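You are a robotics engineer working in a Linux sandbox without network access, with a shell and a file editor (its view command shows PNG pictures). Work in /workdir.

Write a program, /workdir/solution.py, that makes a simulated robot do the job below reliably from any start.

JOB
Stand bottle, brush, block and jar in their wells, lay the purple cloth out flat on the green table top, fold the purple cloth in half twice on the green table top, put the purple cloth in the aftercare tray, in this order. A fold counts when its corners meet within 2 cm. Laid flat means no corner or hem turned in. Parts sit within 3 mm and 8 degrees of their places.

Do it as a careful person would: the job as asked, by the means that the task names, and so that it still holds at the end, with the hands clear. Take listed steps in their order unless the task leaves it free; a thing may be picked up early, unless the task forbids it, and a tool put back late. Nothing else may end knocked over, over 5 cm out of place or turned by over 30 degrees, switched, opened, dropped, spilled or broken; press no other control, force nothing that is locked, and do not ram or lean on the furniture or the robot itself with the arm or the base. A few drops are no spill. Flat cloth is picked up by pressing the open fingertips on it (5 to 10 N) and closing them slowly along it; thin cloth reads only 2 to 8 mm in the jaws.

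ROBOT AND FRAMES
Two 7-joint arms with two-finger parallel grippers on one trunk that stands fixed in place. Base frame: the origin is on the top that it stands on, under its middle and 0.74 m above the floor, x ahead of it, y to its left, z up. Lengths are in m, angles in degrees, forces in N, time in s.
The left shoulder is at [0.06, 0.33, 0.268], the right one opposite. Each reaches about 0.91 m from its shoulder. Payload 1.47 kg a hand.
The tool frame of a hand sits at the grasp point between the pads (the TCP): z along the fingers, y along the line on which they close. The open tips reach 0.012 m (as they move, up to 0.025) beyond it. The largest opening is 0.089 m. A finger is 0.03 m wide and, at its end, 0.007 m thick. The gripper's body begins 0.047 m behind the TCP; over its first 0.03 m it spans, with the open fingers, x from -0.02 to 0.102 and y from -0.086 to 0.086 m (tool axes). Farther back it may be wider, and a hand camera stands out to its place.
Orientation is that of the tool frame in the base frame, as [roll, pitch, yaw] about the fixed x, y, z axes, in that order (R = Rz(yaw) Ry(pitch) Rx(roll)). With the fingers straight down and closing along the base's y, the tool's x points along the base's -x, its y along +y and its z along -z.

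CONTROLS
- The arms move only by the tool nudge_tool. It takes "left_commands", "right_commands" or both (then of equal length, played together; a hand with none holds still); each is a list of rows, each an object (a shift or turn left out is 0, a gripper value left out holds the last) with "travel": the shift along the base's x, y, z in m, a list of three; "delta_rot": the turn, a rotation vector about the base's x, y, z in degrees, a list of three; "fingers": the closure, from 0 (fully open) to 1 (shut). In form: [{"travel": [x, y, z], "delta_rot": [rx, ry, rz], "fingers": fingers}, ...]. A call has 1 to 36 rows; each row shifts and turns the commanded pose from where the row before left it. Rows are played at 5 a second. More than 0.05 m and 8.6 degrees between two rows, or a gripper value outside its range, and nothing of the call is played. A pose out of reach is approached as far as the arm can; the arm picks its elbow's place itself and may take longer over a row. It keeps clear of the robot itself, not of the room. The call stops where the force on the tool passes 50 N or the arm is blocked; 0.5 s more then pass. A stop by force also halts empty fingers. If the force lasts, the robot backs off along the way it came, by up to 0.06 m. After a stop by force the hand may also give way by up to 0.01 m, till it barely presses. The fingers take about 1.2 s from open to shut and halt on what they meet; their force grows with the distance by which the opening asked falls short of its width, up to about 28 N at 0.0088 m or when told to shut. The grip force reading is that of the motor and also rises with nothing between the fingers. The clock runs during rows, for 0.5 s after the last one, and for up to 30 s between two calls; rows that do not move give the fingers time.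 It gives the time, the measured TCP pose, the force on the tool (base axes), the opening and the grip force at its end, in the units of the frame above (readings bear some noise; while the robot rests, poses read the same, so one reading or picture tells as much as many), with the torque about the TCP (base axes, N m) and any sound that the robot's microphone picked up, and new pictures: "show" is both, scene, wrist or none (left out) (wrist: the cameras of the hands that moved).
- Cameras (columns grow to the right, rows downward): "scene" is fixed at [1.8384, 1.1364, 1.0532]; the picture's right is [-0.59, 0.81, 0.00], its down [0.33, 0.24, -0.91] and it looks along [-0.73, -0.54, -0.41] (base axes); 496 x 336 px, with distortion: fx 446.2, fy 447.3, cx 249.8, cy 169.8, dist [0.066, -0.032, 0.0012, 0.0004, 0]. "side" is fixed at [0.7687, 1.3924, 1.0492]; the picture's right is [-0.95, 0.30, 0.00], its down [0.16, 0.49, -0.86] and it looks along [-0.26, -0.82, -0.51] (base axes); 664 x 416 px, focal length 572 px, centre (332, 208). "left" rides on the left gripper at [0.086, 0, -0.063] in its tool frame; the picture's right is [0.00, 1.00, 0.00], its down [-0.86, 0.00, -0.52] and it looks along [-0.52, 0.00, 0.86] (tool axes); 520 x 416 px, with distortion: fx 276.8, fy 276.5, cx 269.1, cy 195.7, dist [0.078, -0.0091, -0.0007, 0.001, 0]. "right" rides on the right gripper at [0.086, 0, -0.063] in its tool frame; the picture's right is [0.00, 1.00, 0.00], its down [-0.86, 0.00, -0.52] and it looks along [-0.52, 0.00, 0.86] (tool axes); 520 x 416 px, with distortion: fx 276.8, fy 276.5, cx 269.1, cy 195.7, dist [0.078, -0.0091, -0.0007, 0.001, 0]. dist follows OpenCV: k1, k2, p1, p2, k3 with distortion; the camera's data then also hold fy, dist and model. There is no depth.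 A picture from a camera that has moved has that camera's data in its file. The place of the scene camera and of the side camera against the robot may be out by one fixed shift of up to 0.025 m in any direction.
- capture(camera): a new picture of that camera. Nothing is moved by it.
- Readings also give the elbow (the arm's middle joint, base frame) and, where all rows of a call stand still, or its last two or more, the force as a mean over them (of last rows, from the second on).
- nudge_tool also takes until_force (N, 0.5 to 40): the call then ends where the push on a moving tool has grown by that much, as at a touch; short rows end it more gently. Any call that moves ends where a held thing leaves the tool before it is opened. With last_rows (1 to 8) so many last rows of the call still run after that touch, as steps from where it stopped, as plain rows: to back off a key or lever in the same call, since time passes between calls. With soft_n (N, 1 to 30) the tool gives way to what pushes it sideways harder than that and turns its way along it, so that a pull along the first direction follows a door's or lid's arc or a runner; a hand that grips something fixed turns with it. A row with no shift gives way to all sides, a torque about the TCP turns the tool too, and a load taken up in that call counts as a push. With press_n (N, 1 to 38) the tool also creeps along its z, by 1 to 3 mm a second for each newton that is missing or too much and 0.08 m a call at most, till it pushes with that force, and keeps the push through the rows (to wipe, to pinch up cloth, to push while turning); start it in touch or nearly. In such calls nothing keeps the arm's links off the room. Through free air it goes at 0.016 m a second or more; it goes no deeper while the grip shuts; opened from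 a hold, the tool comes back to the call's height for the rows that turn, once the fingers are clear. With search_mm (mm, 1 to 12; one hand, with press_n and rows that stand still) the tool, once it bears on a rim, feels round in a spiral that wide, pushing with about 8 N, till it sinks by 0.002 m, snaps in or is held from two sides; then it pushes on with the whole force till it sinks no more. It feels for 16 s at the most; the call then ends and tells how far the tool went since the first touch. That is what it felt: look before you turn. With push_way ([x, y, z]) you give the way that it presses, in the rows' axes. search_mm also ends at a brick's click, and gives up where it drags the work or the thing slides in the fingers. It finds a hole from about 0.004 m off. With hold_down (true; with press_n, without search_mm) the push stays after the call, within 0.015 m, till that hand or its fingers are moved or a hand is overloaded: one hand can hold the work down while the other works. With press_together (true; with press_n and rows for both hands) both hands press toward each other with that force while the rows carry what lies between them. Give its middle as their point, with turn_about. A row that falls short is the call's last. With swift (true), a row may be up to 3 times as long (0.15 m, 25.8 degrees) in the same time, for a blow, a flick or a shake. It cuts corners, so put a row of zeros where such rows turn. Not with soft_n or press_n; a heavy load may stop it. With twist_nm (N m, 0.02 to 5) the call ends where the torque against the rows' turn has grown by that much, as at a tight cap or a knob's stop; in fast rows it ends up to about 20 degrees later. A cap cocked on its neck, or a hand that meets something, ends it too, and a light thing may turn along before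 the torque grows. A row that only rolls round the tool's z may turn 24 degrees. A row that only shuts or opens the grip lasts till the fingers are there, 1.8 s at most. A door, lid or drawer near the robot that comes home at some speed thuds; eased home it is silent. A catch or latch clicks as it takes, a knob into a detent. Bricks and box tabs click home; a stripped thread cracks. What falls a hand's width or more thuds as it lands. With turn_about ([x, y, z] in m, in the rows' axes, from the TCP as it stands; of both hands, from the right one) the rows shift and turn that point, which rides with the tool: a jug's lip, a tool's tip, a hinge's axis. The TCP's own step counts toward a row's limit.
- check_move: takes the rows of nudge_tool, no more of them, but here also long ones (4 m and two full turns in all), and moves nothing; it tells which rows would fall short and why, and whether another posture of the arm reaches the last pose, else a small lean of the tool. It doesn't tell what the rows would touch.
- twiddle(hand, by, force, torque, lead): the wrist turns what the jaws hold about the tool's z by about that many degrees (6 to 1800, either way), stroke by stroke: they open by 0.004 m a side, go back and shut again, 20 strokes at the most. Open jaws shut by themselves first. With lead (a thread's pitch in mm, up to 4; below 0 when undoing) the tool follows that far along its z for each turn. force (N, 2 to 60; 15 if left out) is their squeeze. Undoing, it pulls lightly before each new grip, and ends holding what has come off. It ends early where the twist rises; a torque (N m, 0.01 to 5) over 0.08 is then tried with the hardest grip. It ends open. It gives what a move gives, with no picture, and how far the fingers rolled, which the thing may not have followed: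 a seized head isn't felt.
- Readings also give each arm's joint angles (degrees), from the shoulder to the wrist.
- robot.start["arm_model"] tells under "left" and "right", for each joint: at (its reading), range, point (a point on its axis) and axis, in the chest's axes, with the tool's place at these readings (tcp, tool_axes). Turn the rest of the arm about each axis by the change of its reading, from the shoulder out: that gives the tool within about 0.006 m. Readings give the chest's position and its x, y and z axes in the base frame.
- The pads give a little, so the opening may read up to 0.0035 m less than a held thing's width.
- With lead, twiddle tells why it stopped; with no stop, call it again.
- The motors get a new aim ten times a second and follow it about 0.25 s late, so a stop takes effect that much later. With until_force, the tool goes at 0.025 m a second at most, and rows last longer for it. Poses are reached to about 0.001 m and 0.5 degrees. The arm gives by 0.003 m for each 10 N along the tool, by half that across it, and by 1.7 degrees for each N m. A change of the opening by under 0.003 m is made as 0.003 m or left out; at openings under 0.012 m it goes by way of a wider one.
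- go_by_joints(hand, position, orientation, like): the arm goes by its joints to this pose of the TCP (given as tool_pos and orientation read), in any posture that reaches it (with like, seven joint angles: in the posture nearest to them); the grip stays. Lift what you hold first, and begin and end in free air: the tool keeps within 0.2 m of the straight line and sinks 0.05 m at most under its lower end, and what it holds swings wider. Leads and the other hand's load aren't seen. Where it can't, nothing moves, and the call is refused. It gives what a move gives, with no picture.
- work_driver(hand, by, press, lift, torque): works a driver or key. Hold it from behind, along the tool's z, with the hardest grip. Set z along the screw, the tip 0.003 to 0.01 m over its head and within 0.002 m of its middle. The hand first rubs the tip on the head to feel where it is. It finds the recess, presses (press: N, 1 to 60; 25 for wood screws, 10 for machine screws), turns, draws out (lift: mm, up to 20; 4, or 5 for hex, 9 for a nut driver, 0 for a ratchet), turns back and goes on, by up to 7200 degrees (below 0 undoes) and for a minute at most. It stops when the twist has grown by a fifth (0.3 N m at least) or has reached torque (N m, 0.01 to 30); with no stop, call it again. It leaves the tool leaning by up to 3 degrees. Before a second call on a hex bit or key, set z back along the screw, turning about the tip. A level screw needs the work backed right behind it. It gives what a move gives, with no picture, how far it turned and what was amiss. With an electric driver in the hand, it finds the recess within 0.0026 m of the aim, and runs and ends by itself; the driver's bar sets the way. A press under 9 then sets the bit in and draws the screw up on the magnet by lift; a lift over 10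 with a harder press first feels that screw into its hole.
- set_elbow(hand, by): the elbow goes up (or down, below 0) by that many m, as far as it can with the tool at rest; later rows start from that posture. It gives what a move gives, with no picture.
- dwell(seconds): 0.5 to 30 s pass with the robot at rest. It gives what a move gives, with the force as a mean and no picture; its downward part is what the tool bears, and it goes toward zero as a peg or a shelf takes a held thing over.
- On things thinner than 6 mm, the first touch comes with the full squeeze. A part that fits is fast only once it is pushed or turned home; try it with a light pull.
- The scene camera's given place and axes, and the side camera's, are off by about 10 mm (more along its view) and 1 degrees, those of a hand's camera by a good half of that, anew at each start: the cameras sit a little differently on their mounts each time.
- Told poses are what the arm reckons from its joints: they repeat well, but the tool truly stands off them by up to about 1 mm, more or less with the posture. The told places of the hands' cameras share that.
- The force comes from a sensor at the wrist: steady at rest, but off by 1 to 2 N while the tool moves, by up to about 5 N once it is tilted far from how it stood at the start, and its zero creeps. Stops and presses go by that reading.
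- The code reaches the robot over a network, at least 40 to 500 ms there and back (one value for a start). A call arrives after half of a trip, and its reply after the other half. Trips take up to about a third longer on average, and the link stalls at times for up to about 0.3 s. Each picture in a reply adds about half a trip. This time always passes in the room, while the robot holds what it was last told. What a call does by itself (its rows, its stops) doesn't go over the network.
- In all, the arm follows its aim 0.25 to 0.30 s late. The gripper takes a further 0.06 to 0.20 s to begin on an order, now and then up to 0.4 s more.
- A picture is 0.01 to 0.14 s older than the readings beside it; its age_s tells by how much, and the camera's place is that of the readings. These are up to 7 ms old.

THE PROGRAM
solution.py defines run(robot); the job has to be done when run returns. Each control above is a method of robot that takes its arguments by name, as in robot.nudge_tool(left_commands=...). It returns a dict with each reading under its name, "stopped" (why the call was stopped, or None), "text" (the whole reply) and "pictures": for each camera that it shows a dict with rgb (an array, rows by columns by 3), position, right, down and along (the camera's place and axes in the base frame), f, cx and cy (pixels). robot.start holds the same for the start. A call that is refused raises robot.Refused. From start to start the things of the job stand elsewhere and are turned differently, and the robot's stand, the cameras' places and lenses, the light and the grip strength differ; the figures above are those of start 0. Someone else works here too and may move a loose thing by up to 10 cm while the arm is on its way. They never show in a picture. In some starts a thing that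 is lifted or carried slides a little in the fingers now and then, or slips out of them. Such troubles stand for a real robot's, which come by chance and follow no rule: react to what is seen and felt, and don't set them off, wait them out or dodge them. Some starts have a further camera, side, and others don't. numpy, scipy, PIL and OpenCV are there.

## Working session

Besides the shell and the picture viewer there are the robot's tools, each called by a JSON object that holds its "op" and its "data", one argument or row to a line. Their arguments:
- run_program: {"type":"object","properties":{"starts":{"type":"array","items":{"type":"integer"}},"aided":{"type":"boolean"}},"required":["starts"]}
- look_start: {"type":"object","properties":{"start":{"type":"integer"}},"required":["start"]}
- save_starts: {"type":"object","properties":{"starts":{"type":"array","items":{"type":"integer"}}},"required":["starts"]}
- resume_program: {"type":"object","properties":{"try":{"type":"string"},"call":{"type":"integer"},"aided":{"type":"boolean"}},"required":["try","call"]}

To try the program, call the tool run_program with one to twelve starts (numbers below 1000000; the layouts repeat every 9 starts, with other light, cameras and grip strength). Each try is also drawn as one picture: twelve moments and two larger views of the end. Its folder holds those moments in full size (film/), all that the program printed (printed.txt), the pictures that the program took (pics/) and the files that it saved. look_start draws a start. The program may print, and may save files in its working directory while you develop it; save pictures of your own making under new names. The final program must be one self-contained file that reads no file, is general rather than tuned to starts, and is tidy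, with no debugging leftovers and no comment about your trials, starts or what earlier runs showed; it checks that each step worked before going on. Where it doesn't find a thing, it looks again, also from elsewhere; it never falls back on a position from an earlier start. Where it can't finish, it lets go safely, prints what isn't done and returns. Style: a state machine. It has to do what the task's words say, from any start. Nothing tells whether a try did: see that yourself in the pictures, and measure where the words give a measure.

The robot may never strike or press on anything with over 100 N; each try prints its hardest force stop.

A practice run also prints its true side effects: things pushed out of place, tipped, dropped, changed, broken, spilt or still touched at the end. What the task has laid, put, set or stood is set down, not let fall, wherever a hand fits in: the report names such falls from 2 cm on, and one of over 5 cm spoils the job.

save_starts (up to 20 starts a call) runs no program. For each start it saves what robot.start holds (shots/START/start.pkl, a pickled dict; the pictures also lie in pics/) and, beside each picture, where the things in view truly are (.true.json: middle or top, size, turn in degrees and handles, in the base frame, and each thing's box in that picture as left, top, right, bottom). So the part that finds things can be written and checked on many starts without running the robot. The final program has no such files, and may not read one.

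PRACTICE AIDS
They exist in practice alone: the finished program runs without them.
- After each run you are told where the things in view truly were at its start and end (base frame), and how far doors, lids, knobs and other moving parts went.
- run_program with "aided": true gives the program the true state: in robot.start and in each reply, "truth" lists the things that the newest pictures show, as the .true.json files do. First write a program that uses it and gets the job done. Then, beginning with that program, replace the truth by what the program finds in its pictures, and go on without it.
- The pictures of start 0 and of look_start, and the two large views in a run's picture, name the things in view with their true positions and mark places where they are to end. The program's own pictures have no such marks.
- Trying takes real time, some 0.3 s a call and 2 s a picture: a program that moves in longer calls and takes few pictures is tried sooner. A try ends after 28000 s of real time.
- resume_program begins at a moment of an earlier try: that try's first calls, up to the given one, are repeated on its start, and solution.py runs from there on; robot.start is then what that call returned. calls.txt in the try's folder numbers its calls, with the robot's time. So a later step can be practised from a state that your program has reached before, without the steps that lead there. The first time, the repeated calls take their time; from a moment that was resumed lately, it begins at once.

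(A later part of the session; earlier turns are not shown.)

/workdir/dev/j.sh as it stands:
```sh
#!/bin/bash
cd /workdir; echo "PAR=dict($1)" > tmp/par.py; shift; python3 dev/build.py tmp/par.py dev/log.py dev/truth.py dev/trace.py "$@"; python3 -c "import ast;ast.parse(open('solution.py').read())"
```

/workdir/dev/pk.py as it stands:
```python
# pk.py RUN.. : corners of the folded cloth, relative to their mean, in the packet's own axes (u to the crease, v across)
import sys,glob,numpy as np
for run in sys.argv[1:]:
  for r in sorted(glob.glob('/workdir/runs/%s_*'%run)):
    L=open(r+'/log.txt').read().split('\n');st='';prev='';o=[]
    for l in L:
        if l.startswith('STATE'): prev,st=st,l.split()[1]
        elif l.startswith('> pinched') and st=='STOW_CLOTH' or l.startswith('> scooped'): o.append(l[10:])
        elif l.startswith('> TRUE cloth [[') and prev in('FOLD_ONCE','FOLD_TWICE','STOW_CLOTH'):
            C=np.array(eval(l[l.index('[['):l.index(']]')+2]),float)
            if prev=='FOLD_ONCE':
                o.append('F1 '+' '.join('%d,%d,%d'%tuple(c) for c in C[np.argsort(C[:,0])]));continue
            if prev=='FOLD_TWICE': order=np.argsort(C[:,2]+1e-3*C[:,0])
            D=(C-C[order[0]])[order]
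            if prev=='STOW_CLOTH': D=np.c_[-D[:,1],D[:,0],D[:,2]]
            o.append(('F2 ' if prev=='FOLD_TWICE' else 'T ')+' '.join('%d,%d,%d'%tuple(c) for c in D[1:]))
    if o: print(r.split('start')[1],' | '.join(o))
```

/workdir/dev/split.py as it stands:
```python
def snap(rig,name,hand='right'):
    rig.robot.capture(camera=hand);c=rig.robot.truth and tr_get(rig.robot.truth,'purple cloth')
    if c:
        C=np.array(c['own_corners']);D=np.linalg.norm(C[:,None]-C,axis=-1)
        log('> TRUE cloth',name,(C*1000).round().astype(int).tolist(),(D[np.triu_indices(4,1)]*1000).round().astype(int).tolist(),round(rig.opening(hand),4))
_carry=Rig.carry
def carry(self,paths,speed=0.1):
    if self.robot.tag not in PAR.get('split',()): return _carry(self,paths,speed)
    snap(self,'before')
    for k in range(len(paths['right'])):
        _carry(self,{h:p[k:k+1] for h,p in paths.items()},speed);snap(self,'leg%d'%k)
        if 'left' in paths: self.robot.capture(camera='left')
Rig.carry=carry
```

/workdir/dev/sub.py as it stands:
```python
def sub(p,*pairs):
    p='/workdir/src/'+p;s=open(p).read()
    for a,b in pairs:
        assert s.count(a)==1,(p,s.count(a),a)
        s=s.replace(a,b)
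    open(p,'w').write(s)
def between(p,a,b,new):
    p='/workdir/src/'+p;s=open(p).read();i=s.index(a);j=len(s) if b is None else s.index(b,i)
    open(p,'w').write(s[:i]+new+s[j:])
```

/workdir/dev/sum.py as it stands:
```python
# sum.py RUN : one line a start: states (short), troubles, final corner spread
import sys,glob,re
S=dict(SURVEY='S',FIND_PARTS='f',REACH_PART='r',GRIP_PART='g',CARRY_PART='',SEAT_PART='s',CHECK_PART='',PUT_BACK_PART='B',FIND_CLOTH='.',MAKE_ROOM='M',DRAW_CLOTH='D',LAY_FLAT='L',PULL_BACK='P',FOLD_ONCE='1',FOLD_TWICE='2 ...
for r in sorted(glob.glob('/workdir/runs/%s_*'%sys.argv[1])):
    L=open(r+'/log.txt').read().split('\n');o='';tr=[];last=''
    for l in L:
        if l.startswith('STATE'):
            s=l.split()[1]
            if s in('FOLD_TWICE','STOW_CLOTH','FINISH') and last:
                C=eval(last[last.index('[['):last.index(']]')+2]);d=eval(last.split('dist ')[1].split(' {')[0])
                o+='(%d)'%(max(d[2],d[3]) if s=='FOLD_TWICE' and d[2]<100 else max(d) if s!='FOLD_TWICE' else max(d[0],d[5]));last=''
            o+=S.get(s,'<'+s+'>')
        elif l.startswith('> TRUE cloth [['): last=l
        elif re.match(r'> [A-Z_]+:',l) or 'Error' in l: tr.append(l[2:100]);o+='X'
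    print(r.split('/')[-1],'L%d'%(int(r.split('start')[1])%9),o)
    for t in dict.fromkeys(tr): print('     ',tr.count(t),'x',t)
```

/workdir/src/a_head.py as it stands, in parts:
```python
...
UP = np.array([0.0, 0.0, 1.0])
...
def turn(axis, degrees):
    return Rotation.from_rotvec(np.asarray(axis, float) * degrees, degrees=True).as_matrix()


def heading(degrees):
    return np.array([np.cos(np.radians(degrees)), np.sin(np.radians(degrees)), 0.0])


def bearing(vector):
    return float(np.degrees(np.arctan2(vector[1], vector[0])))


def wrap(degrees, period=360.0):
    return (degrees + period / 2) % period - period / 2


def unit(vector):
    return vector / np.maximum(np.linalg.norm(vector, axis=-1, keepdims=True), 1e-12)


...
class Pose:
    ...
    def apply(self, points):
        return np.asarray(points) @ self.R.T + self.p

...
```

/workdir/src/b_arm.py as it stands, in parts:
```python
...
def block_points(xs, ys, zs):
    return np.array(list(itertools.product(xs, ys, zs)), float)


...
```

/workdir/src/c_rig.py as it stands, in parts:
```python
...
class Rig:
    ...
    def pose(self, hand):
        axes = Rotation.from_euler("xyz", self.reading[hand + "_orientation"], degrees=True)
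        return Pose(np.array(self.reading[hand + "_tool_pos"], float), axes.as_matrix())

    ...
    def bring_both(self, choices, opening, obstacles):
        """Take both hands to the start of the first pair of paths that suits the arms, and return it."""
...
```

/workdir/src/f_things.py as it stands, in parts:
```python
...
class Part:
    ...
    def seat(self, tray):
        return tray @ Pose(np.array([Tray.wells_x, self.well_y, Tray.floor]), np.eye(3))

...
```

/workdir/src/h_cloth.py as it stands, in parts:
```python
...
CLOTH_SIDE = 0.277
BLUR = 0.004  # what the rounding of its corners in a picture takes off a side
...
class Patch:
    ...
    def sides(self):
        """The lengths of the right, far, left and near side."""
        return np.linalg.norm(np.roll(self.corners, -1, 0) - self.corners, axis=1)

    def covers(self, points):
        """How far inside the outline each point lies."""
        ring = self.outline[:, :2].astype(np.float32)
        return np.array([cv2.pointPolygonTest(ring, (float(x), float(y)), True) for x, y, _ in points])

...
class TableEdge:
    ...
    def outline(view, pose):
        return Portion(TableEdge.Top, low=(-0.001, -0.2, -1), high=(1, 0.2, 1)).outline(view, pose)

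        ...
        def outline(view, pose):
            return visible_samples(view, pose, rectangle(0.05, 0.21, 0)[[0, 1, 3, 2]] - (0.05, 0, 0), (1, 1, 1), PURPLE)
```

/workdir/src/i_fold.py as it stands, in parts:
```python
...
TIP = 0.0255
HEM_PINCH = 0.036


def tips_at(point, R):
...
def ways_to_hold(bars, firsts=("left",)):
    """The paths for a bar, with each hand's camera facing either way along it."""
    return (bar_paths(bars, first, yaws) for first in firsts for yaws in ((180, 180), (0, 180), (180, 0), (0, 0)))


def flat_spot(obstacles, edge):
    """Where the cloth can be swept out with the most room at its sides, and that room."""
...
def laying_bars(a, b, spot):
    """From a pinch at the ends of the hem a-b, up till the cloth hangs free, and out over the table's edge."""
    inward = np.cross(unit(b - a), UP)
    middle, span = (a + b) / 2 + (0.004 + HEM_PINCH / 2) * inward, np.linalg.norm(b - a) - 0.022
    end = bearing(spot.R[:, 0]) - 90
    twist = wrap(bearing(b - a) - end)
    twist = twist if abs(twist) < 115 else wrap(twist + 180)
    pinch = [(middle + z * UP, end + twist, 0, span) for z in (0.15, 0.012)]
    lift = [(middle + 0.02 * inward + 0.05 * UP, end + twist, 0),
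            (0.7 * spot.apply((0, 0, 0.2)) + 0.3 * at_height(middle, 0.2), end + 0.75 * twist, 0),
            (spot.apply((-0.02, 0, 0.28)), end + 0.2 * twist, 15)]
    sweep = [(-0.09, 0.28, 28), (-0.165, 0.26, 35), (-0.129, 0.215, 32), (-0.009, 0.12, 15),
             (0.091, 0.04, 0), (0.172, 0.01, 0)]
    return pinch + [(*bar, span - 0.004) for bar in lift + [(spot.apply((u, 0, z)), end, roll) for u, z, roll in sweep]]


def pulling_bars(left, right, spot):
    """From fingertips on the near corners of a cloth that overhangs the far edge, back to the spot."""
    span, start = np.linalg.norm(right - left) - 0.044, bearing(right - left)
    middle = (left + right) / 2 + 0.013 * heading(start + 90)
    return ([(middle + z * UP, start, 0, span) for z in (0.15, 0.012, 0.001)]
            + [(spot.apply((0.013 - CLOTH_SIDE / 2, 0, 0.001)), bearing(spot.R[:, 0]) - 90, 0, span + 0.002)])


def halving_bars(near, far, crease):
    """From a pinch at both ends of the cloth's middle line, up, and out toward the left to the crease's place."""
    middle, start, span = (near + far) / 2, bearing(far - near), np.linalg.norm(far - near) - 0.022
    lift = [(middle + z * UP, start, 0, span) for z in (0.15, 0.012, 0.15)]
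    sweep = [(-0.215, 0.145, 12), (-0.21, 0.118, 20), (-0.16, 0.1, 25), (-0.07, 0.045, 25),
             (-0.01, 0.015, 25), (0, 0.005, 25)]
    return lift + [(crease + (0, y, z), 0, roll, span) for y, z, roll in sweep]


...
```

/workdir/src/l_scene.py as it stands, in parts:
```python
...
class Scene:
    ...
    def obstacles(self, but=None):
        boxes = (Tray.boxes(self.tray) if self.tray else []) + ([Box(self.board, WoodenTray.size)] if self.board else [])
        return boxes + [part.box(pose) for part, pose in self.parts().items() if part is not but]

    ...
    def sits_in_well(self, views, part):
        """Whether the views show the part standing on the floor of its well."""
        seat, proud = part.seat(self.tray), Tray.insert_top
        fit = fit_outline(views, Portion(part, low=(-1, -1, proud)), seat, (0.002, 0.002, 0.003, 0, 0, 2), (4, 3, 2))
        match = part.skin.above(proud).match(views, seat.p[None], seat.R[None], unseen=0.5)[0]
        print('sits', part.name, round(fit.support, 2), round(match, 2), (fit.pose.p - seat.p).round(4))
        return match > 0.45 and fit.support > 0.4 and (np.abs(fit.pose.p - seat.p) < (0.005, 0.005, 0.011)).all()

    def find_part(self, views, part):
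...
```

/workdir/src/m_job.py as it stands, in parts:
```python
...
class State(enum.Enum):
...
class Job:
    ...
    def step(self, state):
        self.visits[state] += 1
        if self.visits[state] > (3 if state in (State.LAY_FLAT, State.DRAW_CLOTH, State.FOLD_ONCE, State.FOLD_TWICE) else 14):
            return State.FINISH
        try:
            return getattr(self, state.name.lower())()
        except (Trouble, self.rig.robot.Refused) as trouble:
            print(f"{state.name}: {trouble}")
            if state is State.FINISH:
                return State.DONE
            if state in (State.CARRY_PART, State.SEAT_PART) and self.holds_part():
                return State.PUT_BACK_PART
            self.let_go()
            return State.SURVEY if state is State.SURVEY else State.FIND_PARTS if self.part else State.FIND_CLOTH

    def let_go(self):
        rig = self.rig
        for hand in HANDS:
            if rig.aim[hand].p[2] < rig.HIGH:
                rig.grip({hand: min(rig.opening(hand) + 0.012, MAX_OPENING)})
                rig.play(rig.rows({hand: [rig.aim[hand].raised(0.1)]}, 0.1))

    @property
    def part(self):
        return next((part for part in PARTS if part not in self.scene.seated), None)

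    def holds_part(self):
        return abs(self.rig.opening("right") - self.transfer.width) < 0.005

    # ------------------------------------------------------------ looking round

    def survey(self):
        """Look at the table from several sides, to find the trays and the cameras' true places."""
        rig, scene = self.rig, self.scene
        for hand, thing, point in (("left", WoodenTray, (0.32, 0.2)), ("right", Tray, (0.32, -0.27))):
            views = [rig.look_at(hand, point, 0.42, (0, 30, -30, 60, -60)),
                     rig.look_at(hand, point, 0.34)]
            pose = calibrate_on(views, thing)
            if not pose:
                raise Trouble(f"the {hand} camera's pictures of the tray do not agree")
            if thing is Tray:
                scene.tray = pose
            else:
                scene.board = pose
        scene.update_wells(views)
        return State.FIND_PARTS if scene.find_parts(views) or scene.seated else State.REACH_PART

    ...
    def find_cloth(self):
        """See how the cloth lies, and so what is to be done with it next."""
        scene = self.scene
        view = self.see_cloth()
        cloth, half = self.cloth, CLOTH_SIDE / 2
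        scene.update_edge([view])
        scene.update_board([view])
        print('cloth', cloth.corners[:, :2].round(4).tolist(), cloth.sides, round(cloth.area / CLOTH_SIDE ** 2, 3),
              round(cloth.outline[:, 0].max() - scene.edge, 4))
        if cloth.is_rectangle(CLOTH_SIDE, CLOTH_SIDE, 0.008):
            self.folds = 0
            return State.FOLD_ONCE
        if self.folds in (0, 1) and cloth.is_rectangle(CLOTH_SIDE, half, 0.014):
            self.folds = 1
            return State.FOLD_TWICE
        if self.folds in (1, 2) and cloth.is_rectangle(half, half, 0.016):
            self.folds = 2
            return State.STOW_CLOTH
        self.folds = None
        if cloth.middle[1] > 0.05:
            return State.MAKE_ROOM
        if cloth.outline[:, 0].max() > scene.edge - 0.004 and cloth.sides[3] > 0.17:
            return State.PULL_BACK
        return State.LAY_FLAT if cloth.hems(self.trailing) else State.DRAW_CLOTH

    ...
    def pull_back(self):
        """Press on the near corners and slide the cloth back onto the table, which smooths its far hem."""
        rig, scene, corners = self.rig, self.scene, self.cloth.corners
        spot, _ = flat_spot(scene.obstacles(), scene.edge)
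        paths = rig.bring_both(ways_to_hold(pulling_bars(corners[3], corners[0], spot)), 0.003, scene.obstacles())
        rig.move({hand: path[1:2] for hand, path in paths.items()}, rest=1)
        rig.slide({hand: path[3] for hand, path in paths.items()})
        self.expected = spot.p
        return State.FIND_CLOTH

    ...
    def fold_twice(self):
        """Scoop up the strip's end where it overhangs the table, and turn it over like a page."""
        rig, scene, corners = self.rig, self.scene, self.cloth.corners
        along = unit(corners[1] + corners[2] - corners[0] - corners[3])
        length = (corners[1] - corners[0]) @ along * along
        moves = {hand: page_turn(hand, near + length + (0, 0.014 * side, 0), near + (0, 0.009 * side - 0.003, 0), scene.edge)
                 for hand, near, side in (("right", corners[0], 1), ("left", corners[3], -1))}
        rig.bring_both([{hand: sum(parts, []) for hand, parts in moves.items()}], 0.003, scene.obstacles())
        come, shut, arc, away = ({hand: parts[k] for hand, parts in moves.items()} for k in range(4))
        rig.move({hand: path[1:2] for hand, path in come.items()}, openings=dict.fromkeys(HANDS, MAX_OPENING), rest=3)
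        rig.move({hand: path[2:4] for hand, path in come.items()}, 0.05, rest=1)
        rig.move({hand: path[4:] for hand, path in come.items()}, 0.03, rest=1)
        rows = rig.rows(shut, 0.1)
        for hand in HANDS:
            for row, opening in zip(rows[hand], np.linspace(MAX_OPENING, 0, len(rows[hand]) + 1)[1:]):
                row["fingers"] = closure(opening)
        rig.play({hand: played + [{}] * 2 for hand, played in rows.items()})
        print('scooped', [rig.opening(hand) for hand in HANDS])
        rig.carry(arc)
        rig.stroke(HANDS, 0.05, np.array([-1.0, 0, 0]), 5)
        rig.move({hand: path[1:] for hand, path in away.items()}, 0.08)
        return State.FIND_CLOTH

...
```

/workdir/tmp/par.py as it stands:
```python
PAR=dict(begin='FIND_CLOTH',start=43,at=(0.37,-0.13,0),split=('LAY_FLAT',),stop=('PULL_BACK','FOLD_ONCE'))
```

```bash
cd /workdir && cat > tmp/e.py <<'E'
exec(open('/workdir/dev/sub.py').read())
sub('l_scene.py',("""        return match > 0.45 and fit.support > 0.4 and (np.abs(fit.pose.p - seat.p) < (0.005, 0.005, 0.011)).all()
""","""        convincing = min(match, fit.support) > 0.4 and (part in self.seated or match + fit.support > 1.3)
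        return convincing and (np.abs(fit.pose.p - seat.p) < (0.005, 0.005, 0.011)).all()
"""))
sub('i_fold.py',("""    sweep = [(-0.09, 0.28, 28), (-0.165, 0.26, 35), (-0.129, 0.215, 32), (-0.009, 0.12, 15),
             (0.091, 0.04, 0), (0.172, 0.01, 0)]
""","""    sweep = [(-0.09, 0.28, 28), (-0.168, 0.248, 35), (-0.11, 0.225, 31), (-0.045, 0.205, 24), (0.045, 0.15, 12),
             (0.122, 0.085, 0), (0.168, 0.042, 0), (0.186, 0.012, 0)]
"""),
("""    middle, start, span = (near + far) / 2, bearing(far - near), np.linalg.norm(far - near) - 0.022
""","""    middle, span = (near + far) / 2, np.linalg.norm(far - near) - 0.022
    start = bearing(far - near) + FOLD_SKEW
"""),
("""    sweep = [(-0.215, 0.145, 12), (-0.21, 0.118, 20), (-0.16, 0.1, 25), (-0.07, 0.045, 25),
             (-0.01, 0.015, 25), (0, 0.005, 25)]
    return lift + [(crease + (0, y, z), 0, roll, span) for y, z, roll in sweep]
""","""    sweep = [(-0.215, 0.145, 12), (-0.21, 0.128, 18), (-0.15, 0.106, 24), (-0.075, 0.062, 25),
             (-0.012, 0.016, 25), (0, 0.005, 25)]
    return lift + [(crease + (0, y, z), 0, roll, span) for y, z, roll in sweep]
"""),
("HEM_PINCH = 0.036\n","HEM_PINCH = 0.036\nFOLD_SKEW = 1.6  # lets the lower layer reach farther, by what the outside of the second fold takes up\n"))
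between('i_fold.py','def pulling_bars','def halving_bars','''def pulling_bars(cloth, spot):
    """From fingertips on the near hem of a cloth that overhangs the far edge, back to the spot."""
    near, across = cloth.near_side, np.linspace(-1, 1, 59) * (CLOTH_SIDE / 2 - 0.022)
    for depth in np.arange(0.014, 0.15, 0.01):
        covered = across[cloth.covers(near.apply(block_points((depth,), across, (0,)))) > 0.007]
        if len(covered) and np.ptp(covered) > 0.15:
            middle, span = np.array([depth, (covered[0] + covered[-1]) / 2, 0]), np.ptp(covered)
            return ([(near.apply(middle + z * UP), bearing(near.R[:, 0]) - 90, 0, span) for z in (0.15, 0.012, 0.001)]
                    + [(spot.apply(middle + (-CLOTH_SIDE / 2, 0, 0.001)), bearing(spot.R[:, 0]) - 90, 0, span + 0.002)])
    return None


''')
sub('h_cloth.py',("""    @property
    def corners(self):
        \"\"\"The outermost points toward the near right, far right, far left and near left.\"\"\"
        angle = wrap(cv2.minAreaRect(self.outline[:, :2].astype(np.float32))[2], 90)
        diagonals = np.array([heading(angle + k) for k in (-135, -45, 45, 135)])
""","""    @property
    def angle(self):
        return wrap(cv2.minAreaRect(self.outline[:, :2].astype(np.float32))[2], 90)

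    @property
    def near_side(self):
        \"\"\"The middle of the near side of the tightest rectangle round it, facing the far one.\"\"\"
        R = turn(UP, self.angle)
        low, high = (self.outline @ R).min(0), (self.outline @ R).max(0)
        return Pose(R @ (low[0], (low[1] + high[1]) / 2, 0), R)

    @property
    def corners(self):
        \"\"\"The outermost points toward the near right, far right, far left and near left.\"\"\"
        diagonals = np.array([heading(self.angle + k) for k in (-135, -45, 45, 135)])
"""))
sub('m_job.py',("""        if cloth.outline[:, 0].max() > scene.edge - 0.004 and cloth.sides[3] > 0.17:
""","""        if cloth.outline[:, 0].max() > scene.edge - 0.004 and pulling_bars(cloth, cloth.near_side):
"""),
("""        rig, scene, corners = self.rig, self.scene, self.cloth.corners
        spot, _ = flat_spot(scene.obstacles(), scene.edge)
        paths = rig.bring_both(ways_to_hold(pulling_bars(corners[3], corners[0], spot)), 0.003, scene.obstacles())
""","""        rig, scene = self.rig, self.scene
        spot, _ = flat_spot(scene.obstacles(), scene.edge)
        paths = rig.bring_both(ways_to_hold(pulling_bars(self.cloth, spot)), 0.003, scene.obstacles())
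"""),
("""        length = (corners[1] - corners[0]) @ along * along
""","""        length = min((corners[1] - corners[0]) @ along, CLOTH_SIDE - BLUR) * along
"""),
("0.009 * side - 0.003, 0)","0.009 * side - 0.005, 0)"),
("(3 if state in (State.LAY_FLAT, State.DRAW_CLOTH, State.FOLD_ONCE, State.FOLD_TWICE) else 14)","(5 if state in (State.LAY_FLAT, State.DRAW_CLOTH, State.FOLD_ONCE, State.FOLD_TWICE) else 20)"))
E
python3 tmp/e.py && dev/j.sh "begin='FIND_CLOTH',start=43,at=(0.37,-0.13,0)" dev/split.py
```

```text
(no output)
```

{"op": "resume_program", "data": {
  "try": "071_start43",
  "call": 109,
  "aided": true
}}

```text
start 43: the program ran to its end; ended at 468 s after 89 calls; force stops 0; side effects: none; picture: runs/073_start43/film.png
truly, at the start (base frame, m): aftercare tray middle [0.372, -0.402, 0.014], turned 93.0 degrees; chain wash bottle middle [0.273, -0.257, 0.04], turned 66.0 degrees; chain brush middle [0.23, -0.166, 0.038], turned 57.0 degrees; buffing block middle [0.356, -0.131, 0.03], turned 54.0 degrees; polish jar middle [0.493, -0.118, 0.021], turned 116.0 degrees; purple cloth middle [0.341, 0.233, 0.011], its own corners [[0.443, 0.186, 0.003], [0.467, 0.327, 0.003], [0.196, 0.299, 0.001], [0.204, 0.145, 0.007]], 61% lying open; green table top top [0.185, -0.073, 0.0], turned -90.0 degrees; aftercare tray top [0.404, -0.4, 0.004], turned -87.0 degrees; wooden tray middle [0.262, 0.129, 0.009], turned 84.0 degrees
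truly, at the end (base frame, m): aftercare tray middle [0.373, -0.403, 0.014], turned 92.0 degrees; chain wash bottle middle [0.283, -0.474, 0.044], turned 65.0 degrees; chain brush middle [0.281, -0.432, 0.042], turned 11.0 degrees; buffing block middle [0.28, -0.394, 0.034], turned 92.0 degrees; polish jar middle [0.279, -0.346, 0.025], turned 115.0 degrees; purple cloth middle [0.412, -0.399, 0.008], its own corners [[0.349, -0.331, 0.007], [0.342, -0.33, 0.008], [0.342, -0.338, 0.01], [0.352, -0.336, 0.005]], 27% lying open; green table top top [0.185, -0.073, 0.0], turned -90.0 degrees; aftercare tray top [0.405, -0.402, 0.004], turned -88.0 degrees; wooden tray middle [0.262, 0.129, 0.009], turned 84.0 degrees; battery pack middle [0.27, 0.468, 0.025], turned 90.0 degrees; red lead middle [0.385, 0.538, 0.003]; yellow lead middle [0.465, 0.538, 0.003]; lens stand middle [0.269, 0.57, 0.055], turned 90.0 degrees
```

```bash
cd /workdir && python3 dev/sum.py 073; python3 dev/pk.py 073; grep -E "TRUE cloth|> cloth" runs/073_start43/log.txt | cut -c1-200
```

```text
073_start43 L7 .L.P.1.(8)2.(15)Tc(12)!
43 F1 278,-163,5 284,-161,1 555,-165,2 559,-161,-4 | [0.0024, 0.0032] | F2 -6,-2,2 -10,-11,3 -3,-11,5 | [0.0059] | T -5,-3,2 -6,-10,3 2,-10,5
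> cloth [[0.3379, -0.2808], [0.4236, -0.2923], [0.5186, -0.0345], [0.2432, -0.0438]] [0.0865 0.2747 0.2755 0.2552] 0.727 -0.0249
> TRUE cloth [[406, -191, 1], [520, -33, 3], [241, -41, 1], [332, -199, 1]] dist [195, 223, 74, 279, 251, 182] {'lies_open': 0.75}
> cloth [[0.3436, -0.2873], [0.5482, -0.2788], [0.5462, -0.0135], [0.3411, -0.0164]] [0.2048 0.2653 0.2051 0.271 ] 0.736 0.0103
> TRUE cloth [[343, -289, 2], [549, -285, -67], [553, -10, -65], [340, -16, 4]] dist [217, 356, 273, 275, 348, 224] {'lies_open': 0.79}
> cloth [[0.2528, -0.2854], [0.525, -0.2837], [0.5233, -0.0083], [0.251, -0.0119]] [0.2722 0.2754 0.2724 0.2735] 0.979 -0.0134
> TRUE cloth [[251, -287, 2], [527, -284, 2], [525, -6, 1], [249, -12, 3]] dist [276, 392, 275, 278, 389, 276] {'lies_open': 1.0}
> cloth [[0.2804, -0.1624], [0.5566, -0.1643], [0.5647, -0.0207], [0.2815, -0.0263]] [0.2763 0.1438 0.2832 0.1361] 0.505 0.0235
> TRUE cloth [[278, -163, 5], [555, -165, 2], [559, -161, -4], [284, -161, 1]] dist [277, 281, 7, 8, 271, 275] {'lies_open': 0.51}
> cloth [[0.2739, -0.1732], [0.4131, -0.1694], [0.4039, -0.0274], [0.2611, -0.0364]] [0.1393 0.1423 0.1431 0.1375] 0.263 -0.1304
> TRUE cloth [[277, -164, 3], [273, -173, 4], [280, -173, 6], [283, -162, 1]] dist [10, 10, 7, 7, 15, 12] {'lies_open': 0.27}
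> cloth [[0.3424, -0.4706], [0.4663, -0.4676], [0.4671, -0.3243], [0.3432, -0.3309]] [0.1239 0.1432 0.1241 0.1397] 0.225
> TRUE cloth [[349, -331, 7], [342, -330, 8], [342, -338, 10], [352, -336, 5]] dist [7, 10, 6, 8, 12, 11] {'lies_open': 0.27}
```

```bash
cd /workdir && cat > tmp/e.py <<'E'
exec(open('/workdir/dev/sub.py').read())
sub('m_job.py',("""        along = unit(corners[1] + corners[2] - corners[0] - corners[3])
        length = min((corners[1] - corners[0]) @ along, CLOTH_SIDE - BLUR) * along
""","""        length = min(self.cloth.sides[0], CLOTH_SIDE - BLUR) * unit(corners[1] - corners[0])
"""),("0.009 * side - 0.005, 0)","0.009 * side - 0.002, 0)"))
E
python3 tmp/e.py && dev/j.sh ""
```

```text
(no output)
```

{"op": "run_program", "data": {
  "starts": [45,46,47,48,49,50,51,52,53,54,55,56],
  "aided": true
}}

```text
start 45: the program ran to its end; ended at 430 s after 195 calls; force stops 0; side effects: none; picture: runs/074_start45/film.png
truly, at the start (base frame, m): aftercare tray middle [0.339, -0.394, 0.014], turned 86.0 degrees; chain wash bottle middle [0.187, -0.213, 0.04], turned 103.0 degrees; chain brush middle [0.267, -0.153, 0.038], turned 98.0 degrees; buffing block middle [0.357, -0.254, 0.03], turned 100.0 degrees; polish jar middle [0.466, -0.194, 0.021], turned 91.0 degrees; purple cloth middle [0.341, 0.231, 0.013], its own corners [[0.457, 0.168, 0.001], [0.467, 0.327, 0.003], [0.196, 0.3, 0.001], [0.206, 0.143, 0.007]], 62% lying open; green table top top [0.185, -0.073, 0.0], turned -90.0 degrees; aftercare tray top [0.371, -0.396, 0.004], turned -94.0 degrees; wooden tray middle [0.228, 0.145, 0.009], turned 85.0 degrees
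truly, at the end (base frame, m): aftercare tray middle [0.341, -0.395, 0.014], turned 85.0 degrees; chain wash bottle middle [0.244, -0.455, 0.044], turned 103.0 degrees; chain brush middle [0.247, -0.413, 0.042], turned 78.0 degrees; buffing block middle [0.25, -0.375, 0.034], turned 85.0 degrees; polish jar middle [0.254, -0.327, 0.025], turned 91.0 degrees; purple cloth middle [0.374, -0.397, 0.008], its own corners [[0.308, -0.329, 0.007], [0.306, -0.327, 0.009], [0.304, -0.339, 0.01], [0.313, -0.33, 0.005]], 27% lying open; green table top top [0.185, -0.073, 0.0], turned -90.0 degrees; aftercare tray top [0.373, -0.397, 0.004], turned -95.0 degrees; wooden tray middle [0.228, 0.145, 0.009], turned 85.0 degrees; battery pack middle [0.27, 0.468, 0.025], turned 90.0 degrees; red lead middle [0.385, 0.538, 0.003]; yellow lead middle [0.465, 0.538, 0.003]; lens stand middle [0.269, 0.57, 0.055], turned 90.0 degrees

start 46: the program ran to its end; ended at 257 s after 111 calls; force stops 0; side effects: none; picture: runs/074_start46/film.png
truly, at the start (base frame, m): aftercare tray middle [0.288, -0.376, 0.014], turned 89.0 degrees; chain wash bottle middle [0.164, -0.109, 0.04], turned 126.0 degrees; chain brush middle [0.238, -0.128, 0.038], turned 94.0 degrees; buffing block middle [0.415, -0.167, 0.03], turned 61.0 degrees; polish jar middle [0.486, -0.286, 0.021], turned 66.0 degrees; purple cloth middle [0.341, 0.232, 0.012], its own corners [[0.458, 0.135, 0.026], [0.464, 0.327, 0.003], [0.195, 0.302, 0.001], [0.205, 0.142, 0.007]], 63% lying open; green table top top [0.185, -0.072, 0.0], turned -90.0 degrees; aftercare tray top [0.32, -0.376, 0.004], turned -91.0 degrees; wooden tray middle [0.299, 0.153, 0.009], turned 81.0 degrees
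truly, at the end (base frame, m): aftercare tray middle [0.287, -0.375, 0.014], turned 89.0 degrees; chain wash bottle middle [0.195, -0.441, 0.044], turned 130.0 degrees; chain brush middle [0.194, -0.399, 0.042], turned 74.0 degrees; buffing block middle [0.196, -0.362, 0.034], turned 89.0 degrees; polish jar middle [0.196, -0.312, 0.025], turned 66.0 degrees; purple cloth middle [0.355, -0.124, 0.005], its own corners [[0.379, -0.153, 0.001], [0.444, 0.028, 0.003], [0.223, -0.024, 0.001], [0.373, -0.169, 0.001]], 68% lying open; green table top top [0.185, -0.072, 0.0], turned -90.0 degrees; aftercare tray top [0.319, -0.375, 0.004], turned -91.0 degrees; wooden tray middle [0.299, 0.153, 0.009], turned 81.0 degrees; battery pack middle [0.27, 0.468, 0.025], turned 90.0 degrees; red lead middle [0.385, 0.538, 0.003]; yellow lead middle [0.465, 0.538, 0.003]; lens stand middle [0.269, 0.57, 0.055], turned 90.0 degrees

start 47: the program ran to its end; ended at 351 s after 185 calls; force stops 0; side effects: none; picture: runs/074_start47/film.png
truly, at the start (base frame, m): aftercare tray middle [0.357, -0.382, 0.014], turned 88.0 degrees; chain wash bottle middle [0.359, -0.16, 0.04], turned 76.0 degrees; chain brush middle [0.26, -0.176, 0.038], turned 77.0 degrees; buffing block middle [0.353, -0.112, 0.03], turned 113.0 degrees; polish jar middle [0.442, -0.112, 0.021], turned 86.0 degrees; purple cloth middle [0.341, 0.232, 0.013], its own corners [[0.453, 0.169, 0.001], [0.467, 0.329, 0.003], [0.196, 0.301, 0.001], [0.205, 0.143, 0.007]], 61% lying open; green table top top [0.185, -0.072, 0.0], turned -90.0 degrees; aftercare tray top [0.389, -0.383, 0.004], turned -92.0 degrees; wooden tray middle [0.245, 0.145, 0.009], turned 82.0 degrees
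truly, at the end (base frame, m): aftercare tray middle [0.357, -0.381, 0.014], turned 88.0 degrees; chain wash bottle middle [0.263, -0.446, 0.044], turned 77.0 degrees; chain brush middle [0.264, -0.405, 0.042], turned 78.0 degrees; buffing block middle [0.378, -0.165, 0.015], turned 78.0 degrees; polish jar middle [0.442, -0.112, 0.021], turned 86.0 degrees; purple cloth middle [0.341, 0.232, 0.013], its own corners [[0.453, 0.169, 0.001], [0.467, 0.329, 0.003], [0.196, 0.301, 0.001], [0.205, 0.143, 0.007]], 61% lying open; green table top top [0.185, -0.072, 0.0], turned -90.0 degrees; aftercare tray top [0.389, -0.382, 0.004], turned -92.0 degrees; wooden tray middle [0.245, 0.145, 0.009], turned 82.0 degrees; battery pack middle [0.27, 0.468, 0.025], turned 90.0 degrees; red lead middle [0.385, 0.538, 0.003]; lens stand middle [0.269, 0.57, 0.055], turned 90.0 degrees

start 48: the program ran to its end; ended at 422 s after 184 calls; force stops 0; side effects: none; picture: runs/074_start48/film.png
truly, at the start (base frame, m): aftercare tray middle [0.369, -0.384, 0.014], turned 89.0 degrees; chain wash bottle middle [0.346, -0.155, 0.04], turned 124.0 degrees; chain brush middle [0.2, -0.131, 0.038], turned 78.0 degrees; buffing block middle [0.333, -0.235, 0.03], turned 71.0 degrees; polish jar middle [0.481, -0.157, 0.021], turned 67.0 degrees; purple cloth middle [0.341, 0.231, 0.015], its own corners [[0.459, 0.183, 0.006], [0.465, 0.319, 0.023], [0.198, 0.301, 0.006], [0.205, 0.143, 0.007]], 60% lying open; green table top top [0.185, -0.072, 0.0], turned -90.0 degrees; aftercare tray top [0.401, -0.384, 0.004], turned -91.0 degrees; wooden tray middle [0.303, 0.222, 0.009], turned 91.0 degrees
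truly, at the end (base frame, m): aftercare tray middle [0.368, -0.388, 0.014], turned 88.0 degrees; chain wash bottle middle [0.274, -0.452, 0.044], turned 123.0 degrees; chain brush middle [0.276, -0.409, 0.042], turned 34.0 degrees; buffing block middle [0.277, -0.372, 0.034], turned 87.0 degrees; polish jar middle [0.279, -0.322, 0.025], turned 49.0 degrees; purple cloth middle [0.405, -0.389, 0.008], its own corners [[0.338, -0.323, 0.007], [0.339, -0.319, 0.008], [0.34, -0.326, 0.01], [0.343, -0.324, 0.005]], 26% lying open; green table top top [0.185, -0.072, 0.0], turned -90.0 degrees; aftercare tray top [0.4, -0.389, 0.004], turned -92.0 degrees; wooden tray middle [0.303, 0.222, 0.009], turned 91.0 degrees; battery pack middle [0.27, 0.468, 0.025], turned 90.0 degrees; red lead middle [0.385, 0.538, 0.003]; yellow lead middle [0.465, 0.538, 0.003]; lens stand middle [0.269, 0.57, 0.055], turned 90.0 degrees

start 49: the program ran to its end; ended at 471 s after 179 calls; force stops 0; side effects: none; picture: runs/074_start49/film.png
truly, at the start (base frame, m): aftercare tray middle [0.339, -0.39, 0.014], turned 84.0 degrees; chain wash bottle middle [0.207, -0.148, 0.04], turned 53.0 degrees; chain brush middle [0.245, -0.201, 0.038], turned 113.0 degrees; buffing block middle [0.321, -0.172, 0.03], turned 81.0 degrees; polish jar middle [0.432, -0.148, 0.021], turned 116.0 degrees; purple cloth middle [0.341, 0.232, 0.013], its own corners [[0.452, 0.19, 0.009], [0.468, 0.327, 0.003], [0.196, 0.3, 0.001], [0.204, 0.144, 0.007]], 61% lying open; green table top top [0.185, -0.072, 0.0], turned -90.0 degrees; aftercare tray top [0.371, -0.393, 0.004], turned -96.0 degrees; wooden tray middle [0.271, 0.138, 0.009], turned 94.0 degrees
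truly, at the end (base frame, m): aftercare tray middle [0.339, -0.39, 0.014], turned 84.0 degrees; chain wash bottle middle [0.24, -0.447, 0.044], turned 52.0 degrees; chain brush middle [0.245, -0.405, 0.042], turned 70.0 degrees; buffing block middle [0.25, -0.368, 0.034], turned 83.0 degrees; polish jar middle [0.254, -0.32, 0.025], turned 116.0 degrees; purple cloth middle [0.379, -0.39, 0.008], its own corners [[0.319, -0.314, 0.007], [0.322, -0.31, 0.008], [0.32, -0.32, 0.01], [0.323, -0.32, 0.005]], 27% lying open; green table top top [0.185, -0.072, 0.0], turned -90.0 degrees; aftercare tray top [0.371, -0.394, 0.004], turned -96.0 degrees; wooden tray middle [0.271, 0.138, 0.009], turned 94.0 degrees; battery pack middle [0.27, 0.468, 0.025], turned 90.0 degrees; red lead middle [0.385, 0.538, 0.003]; yellow lead middle [0.465, 0.538, 0.003]; lens stand middle [0.269, 0.57, 0.055], turned 90.0 degrees

start 50: the program ran to its end; ended at 526 s after 209 calls; force stops 0; side effects: none; picture: runs/074_start50/film.png
truly, at the start (base frame, m): aftercare tray middle [0.379, -0.384, 0.014], turned 90.0 degrees; chain wash bottle middle [0.257, -0.12, 0.04], turned 106.0 degrees; chain brush middle [0.313, -0.132, 0.038], turned 110.0 degrees; buffing block middle [0.405, -0.221, 0.03], turned 89.0 degrees; polish jar middle [0.464, -0.135, 0.021], turned 109.0 degrees; purple cloth middle [0.341, 0.23, 0.014], its own corners [[0.463, 0.172, 0.006], [0.462, 0.318, 0.006], [0.196, 0.299, 0.008], [0.204, 0.143, 0.007]], 60% lying open; green table top top [0.185, -0.072, 0.0], turned -90.0 degrees; aftercare tray top [0.411, -0.384, 0.004], turned -90.0 degrees; wooden tray middle [0.338, 0.216, 0.009], turned 93.0 degrees
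truly, at the end (base frame, m): aftercare tray middle [0.379, -0.385, 0.014], turned 89.0 degrees; chain wash bottle middle [0.286, -0.452, 0.044], turned 106.0 degrees; chain brush middle [0.287, -0.409, 0.042], turned 108.0 degrees; buffing block middle [0.287, -0.371, 0.034], turned 89.0 degrees; polish jar middle [0.287, -0.324, 0.025], turned 109.0 degrees; purple cloth middle [0.419, -0.384, 0.008], its own corners [[0.351, -0.314, 0.007], [0.358, -0.311, 0.008], [0.357, -0.318, 0.011], [0.355, -0.318, 0.005]], 27% lying open; green table top top [0.185, -0.072, 0.0], turned -90.0 degrees; aftercare tray top [0.411, -0.386, 0.004], turned -91.0 degrees; wooden tray middle [0.338, 0.216, 0.009], turned 93.0 degrees; battery pack middle [0.27, 0.468, 0.025], turned 90.0 degrees; red lead middle [0.385, 0.538, 0.003]; yellow lead middle [0.465, 0.538, 0.003]; lens stand middle [0.269, 0.57, 0.055], turned 90.0 degrees

start 51: the program ran to its end; ended at 442 s after 197 calls; force stops 0; side effects: none; picture: runs/074_start51/film.png
truly, at the start (base frame, m): aftercare tray middle [0.378, -0.397, 0.014], turned 88.0 degrees; chain wash bottle middle [0.306, -0.148, 0.04], turned 52.0 degrees; chain brush middle [0.245, -0.127, 0.038], turned 65.0 degrees; buffing block middle [0.349, -0.235, 0.03], turned 117.0 degrees; polish jar middle [0.416, -0.135, 0.021], turned 98.0 degrees; purple cloth middle [0.341, 0.235, 0.011], its own corners [[0.455, 0.157, 0.001], [0.467, 0.328, 0.003], [0.196, 0.299, 0.001], [0.208, 0.145, 0.006]], 61% lying open; green table top top [0.185, -0.073, 0.0], turned -90.0 degrees; aftercare tray top [0.41, -0.398, 0.004], turned -92.0 degrees; wooden tray middle [0.277, 0.115, 0.009], turned 70.0 degrees
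truly, at the end (base frame, m): aftercare tray middle [0.379, -0.398, 0.014], turned 88.0 degrees; chain wash bottle middle [0.284, -0.461, 0.044], turned 52.0 degrees; chain brush middle [0.286, -0.42, 0.042], turned 46.0 degrees; buffing block middle [0.287, -0.382, 0.034], turned 87.0 degrees; polish jar middle [0.29, -0.332, 0.025], turned 98.0 degrees; purple cloth middle [0.414, -0.399, 0.008], its own corners [[0.345, -0.329, 0.008], [0.354, -0.325, 0.01], [0.343, -0.347, 0.011], [0.356, -0.329, 0.005]], 27% lying open; green table top top [0.185, -0.073, 0.0], turned -90.0 degrees; aftercare tray top [0.411, -0.399, 0.004], turned -92.0 degrees; wooden tray middle [0.281, 0.148, 0.009], turned 78.0 degrees; battery pack middle [0.27, 0.468, 0.025], turned 90.0 degrees; red lead middle [0.385, 0.538, 0.003]; yellow lead middle [0.465, 0.538, 0.003]; lens stand middle [0.269, 0.57, 0.055], turned 90.0 degrees

start 52: the program ran to its end; ended at 447 s after 192 calls; force stops 0; side effects: none; picture: runs/074_start52/film.png
truly, at the start (base frame, m): aftercare tray middle [0.372, -0.402, 0.014], turned 93.0 degrees; chain wash bottle middle [0.273, -0.257, 0.04], turned 66.0 degrees; chain brush middle [0.23, -0.166, 0.038], turned 57.0 degrees; buffing block middle [0.356, -0.131, 0.03], turned 54.0 degrees; polish jar middle [0.493, -0.118, 0.021], turned 116.0 degrees; purple cloth middle [0.341, 0.233, 0.011], its own corners [[0.443, 0.186, 0.003], [0.467, 0.328, 0.003], [0.196, 0.299, 0.001], [0.204, 0.145, 0.007]], 61% lying open; green table top top [0.185, -0.072, 0.0], turned -90.0 degrees; aftercare tray top [0.404, -0.4, 0.004], turned -87.0 degrees; wooden tray middle [0.262, 0.129, 0.009], turned 84.0 degrees
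truly, at the end (base frame, m): aftercare tray middle [0.373, -0.402, 0.014], turned 93.0 degrees; chain wash bottle middle [0.285, -0.475, 0.044], turned 66.0 degrees; chain brush middle [0.282, -0.432, 0.042], turned 12.0 degrees; buffing block middle [0.28, -0.395, 0.034], turned 93.0 degrees; polish jar middle [0.279, -0.345, 0.025], turned 116.0 degrees; purple cloth middle [0.411, -0.397, 0.008], its own corners [[0.34, -0.334, 0.008], [0.343, -0.328, 0.009], [0.342, -0.338, 0.01], [0.343, -0.336, 0.005]], 26% lying open; green table top top [0.185, -0.072, 0.0], turned -90.0 degrees; aftercare tray top [0.405, -0.401, 0.004], turned -87.0 degrees; wooden tray middle [0.262, 0.129, 0.009], turned 84.0 degrees; battery pack middle [0.27, 0.468, 0.025], turned 90.0 degrees; red lead middle [0.385, 0.538, 0.003]; yellow lead middle [0.465, 0.538, 0.003]; lens stand middle [0.269, 0.57, 0.055], turned 90.0 degrees

start 53: the program ran to its end; ended at 508 s after 204 calls; force stops 0; side effects: none; picture: runs/074_start53/film.png
truly, at the start (base frame, m): aftercare tray middle [0.301, -0.399, 0.014], turned 85.0 degrees; chain wash bottle middle [0.176, -0.23, 0.04], turned 62.0 degrees; chain brush middle [0.257, -0.221, 0.038], turned 96.0 degrees; buffing block middle [0.328, -0.251, 0.03], turned 90.0 degrees; polish jar middle [0.472, -0.19, 0.021], turned 129.0 degrees; purple cloth middle [0.341, 0.238, 0.01], its own corners [[0.447, 0.18, 0.001], [0.468, 0.328, 0.003], [0.196, 0.3, 0.001], [0.207, 0.143, 0.007]], 61% lying open; green table top top [0.185, -0.072, 0.0], turned -90.0 degrees; aftercare tray top [0.333, -0.401, 0.004], turned -95.0 degrees; wooden tray middle [0.272, 0.119, 0.009], turned 103.0 degrees
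truly, at the end (base frame, m): aftercare tray middle [0.301, -0.4, 0.014], turned 84.0 degrees; chain wash bottle middle [0.202, -0.458, 0.044], turned 61.0 degrees; chain brush middle [0.206, -0.416, 0.042], turned 50.0 degrees; buffing block middle [0.211, -0.379, 0.034], turned 84.0 degrees; polish jar middle [0.214, -0.331, 0.025], turned 128.0 degrees; purple cloth middle [0.334, -0.403, 0.008], its own corners [[0.27, -0.333, 0.007], [0.267, -0.333, 0.009], [0.265, -0.342, 0.01], [0.274, -0.336, 0.005]], 26% lying open; green table top top [0.185, -0.072, 0.0], turned -90.0 degrees; aftercare tray top [0.332, -0.403, 0.004], turned -96.0 degrees; wooden tray middle [0.272, 0.141, 0.009], turned 98.0 degrees; battery pack middle [0.27, 0.468, 0.025], turned 90.0 degrees; red lead middle [0.385, 0.538, 0.003]; yellow lead middle [0.465, 0.538, 0.003]; lens stand middle [0.269, 0.57, 0.055], turned 90.0 degrees

start 54: the program ran to its end; ended at 510 s after 200 calls; force stops 0; side effects: none; picture: runs/074_start54/film.png
truly, at the start (base frame, m): aftercare tray middle [0.339, -0.394, 0.014], turned 86.0 degrees; chain wash bottle middle [0.187, -0.213, 0.04], turned 103.0 degrees; chain brush middle [0.267, -0.153, 0.038], turned 98.0 degrees; buffing block middle [0.357, -0.254, 0.03], turned 100.0 degrees; polish jar middle [0.466, -0.193, 0.021], turned 91.0 degrees; purple cloth middle [0.341, 0.232, 0.013], its own corners [[0.457, 0.168, 0.001], [0.467, 0.328, 0.003], [0.196, 0.3, 0.001], [0.206, 0.143, 0.007]], 62% lying open; green table top top [0.185, -0.072, 0.0], turned -90.0 degrees; aftercare tray top [0.371, -0.396, 0.004], turned -94.0 degrees; wooden tray middle [0.228, 0.145, 0.009], turned 85.0 degrees
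truly, at the end (base frame, m): aftercare tray middle [0.339, -0.395, 0.014], turned 85.0 degrees; chain wash bottle middle [0.241, -0.454, 0.044], turned 101.0 degrees; chain brush middle [0.245, -0.411, 0.042], turned 77.0 degrees; buffing block middle [0.249, -0.373, 0.034], turned 84.0 degrees; polish jar middle [0.254, -0.326, 0.025], turned 89.0 degrees; purple cloth middle [0.372, -0.397, 0.008], its own corners [[0.307, -0.326, 0.007], [0.311, -0.325, 0.009], [0.309, -0.334, 0.01], [0.313, -0.328, 0.005]], 27% lying open; green table top top [0.185, -0.072, 0.0], turned -90.0 degrees; aftercare tray top [0.371, -0.398, 0.004], turned -95.0 degrees; wooden tray middle [0.228, 0.145, 0.009], turned 85.0 degrees; battery pack middle [0.27, 0.468, 0.025], turned 90.0 degrees; red lead middle [0.385, 0.538, 0.003]; yellow lead middle [0.465, 0.538, 0.003]; lens stand middle [0.269, 0.57, 0.055], turned 90.0 degrees

start 55: the program ran to its end; ended at 469 s after 201 calls; force stops 0; side effects: none; picture: runs/074_start55/film.png
truly, at the start (base frame, m): aftercare tray middle [0.288, -0.376, 0.014], turned 89.0 degrees; chain wash bottle middle [0.164, -0.109, 0.04], turned 126.0 degrees; chain brush middle [0.238, -0.128, 0.038], turned 94.0 degrees; buffing block middle [0.415, -0.167, 0.03], turned 61.0 degrees; polish jar middle [0.486, -0.286, 0.021], turned 66.0 degrees; purple cloth middle [0.341, 0.232, 0.012], its own corners [[0.458, 0.135, 0.026], [0.464, 0.327, 0.003], [0.195, 0.302, 0.001], [0.205, 0.142, 0.007]], 63% lying open; green table top top [0.185, -0.072, 0.0], turned -90.0 degrees; aftercare tray top [0.32, -0.376, 0.004], turned -91.0 degrees; wooden tray middle [0.299, 0.153, 0.009], turned 81.0 degrees
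truly, at the end (base frame, m): aftercare tray middle [0.288, -0.377, 0.014], turned 88.0 degrees; chain wash bottle middle [0.193, -0.442, 0.044], turned 125.0 degrees; chain brush middle [0.195, -0.4, 0.042], turned 73.0 degrees; buffing block middle [0.196, -0.362, 0.034], turned 88.0 degrees; polish jar middle [0.197, -0.314, 0.025], turned 66.0 degrees; purple cloth middle [0.327, -0.376, 0.008], its own corners [[0.257, -0.309, 0.008], [0.269, -0.305, 0.009], [0.267, -0.314, 0.011], [0.263, -0.312, 0.005]], 27% lying open; green table top top [0.185, -0.072, 0.0], turned -90.0 degrees; aftercare tray top [0.32, -0.378, 0.004], turned -92.0 degrees; wooden tray middle [0.299, 0.153, 0.009], turned 81.0 degrees; battery pack middle [0.27, 0.468, 0.025], turned 90.0 degrees; red lead middle [0.385, 0.538, 0.003]; yellow lead middle [0.465, 0.538, 0.003]; lens stand middle [0.269, 0.57, 0.055], turned 90.0 degrees

start 56: the program ran to its end; ended at 239 s after 121 calls; force stops 0; side effects: none; picture: runs/074_start56/film.png
truly, at the start (base frame, m): aftercare tray middle [0.357, -0.382, 0.014], turned 88.0 degrees; chain wash bottle middle [0.359, -0.16, 0.04], turned 76.0 degrees; chain brush middle [0.26, -0.176, 0.038], turned 77.0 degrees; buffing block middle [0.353, -0.112, 0.03], turned 113.0 degrees; polish jar middle [0.442, -0.112, 0.021], turned 86.0 degrees; purple cloth middle [0.341, 0.232, 0.013], its own corners [[0.453, 0.169, 0.001], [0.467, 0.329, 0.003], [0.196, 0.301, 0.001], [0.205, 0.143, 0.007]], 61% lying open; green table top top [0.185, -0.073, 0.0], turned -90.0 degrees; aftercare tray top [0.389, -0.383, 0.004], turned -92.0 degrees; wooden tray middle [0.245, 0.144, 0.009], turned 82.0 degrees
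truly, at the end (base frame, m): aftercare tray middle [0.421, -0.242, 0.014], turned 78.0 degrees; chain wash bottle middle [0.326, -0.164, 0.042], turned 82.0 degrees; chain brush middle [0.26, -0.176, 0.038], turned 77.0 degrees; buffing block middle [0.353, -0.112, 0.03], turned 113.0 degrees; polish jar middle [0.442, -0.112, 0.021], turned 86.0 degrees; purple cloth middle [0.341, 0.232, 0.013], its own corners [[0.453, 0.169, 0.001], [0.467, 0.329, 0.003], [0.196, 0.301, 0.001], [0.205, 0.143, 0.007]], 61% lying open; green table top top [0.185, -0.073, 0.0], turned -90.0 degrees; aftercare tray top [0.452, -0.249, 0.004], turned -102.0 degrees; wooden tray middle [0.245, 0.144, 0.009], turned 82.0 degrees; battery pack middle [0.27, 0.468, 0.025], turned 90.0 degrees; red lead middle [0.385, 0.538, 0.003]; lens stand middle [0.269, 0.57, 0.055], turned 90.0 degrees
```

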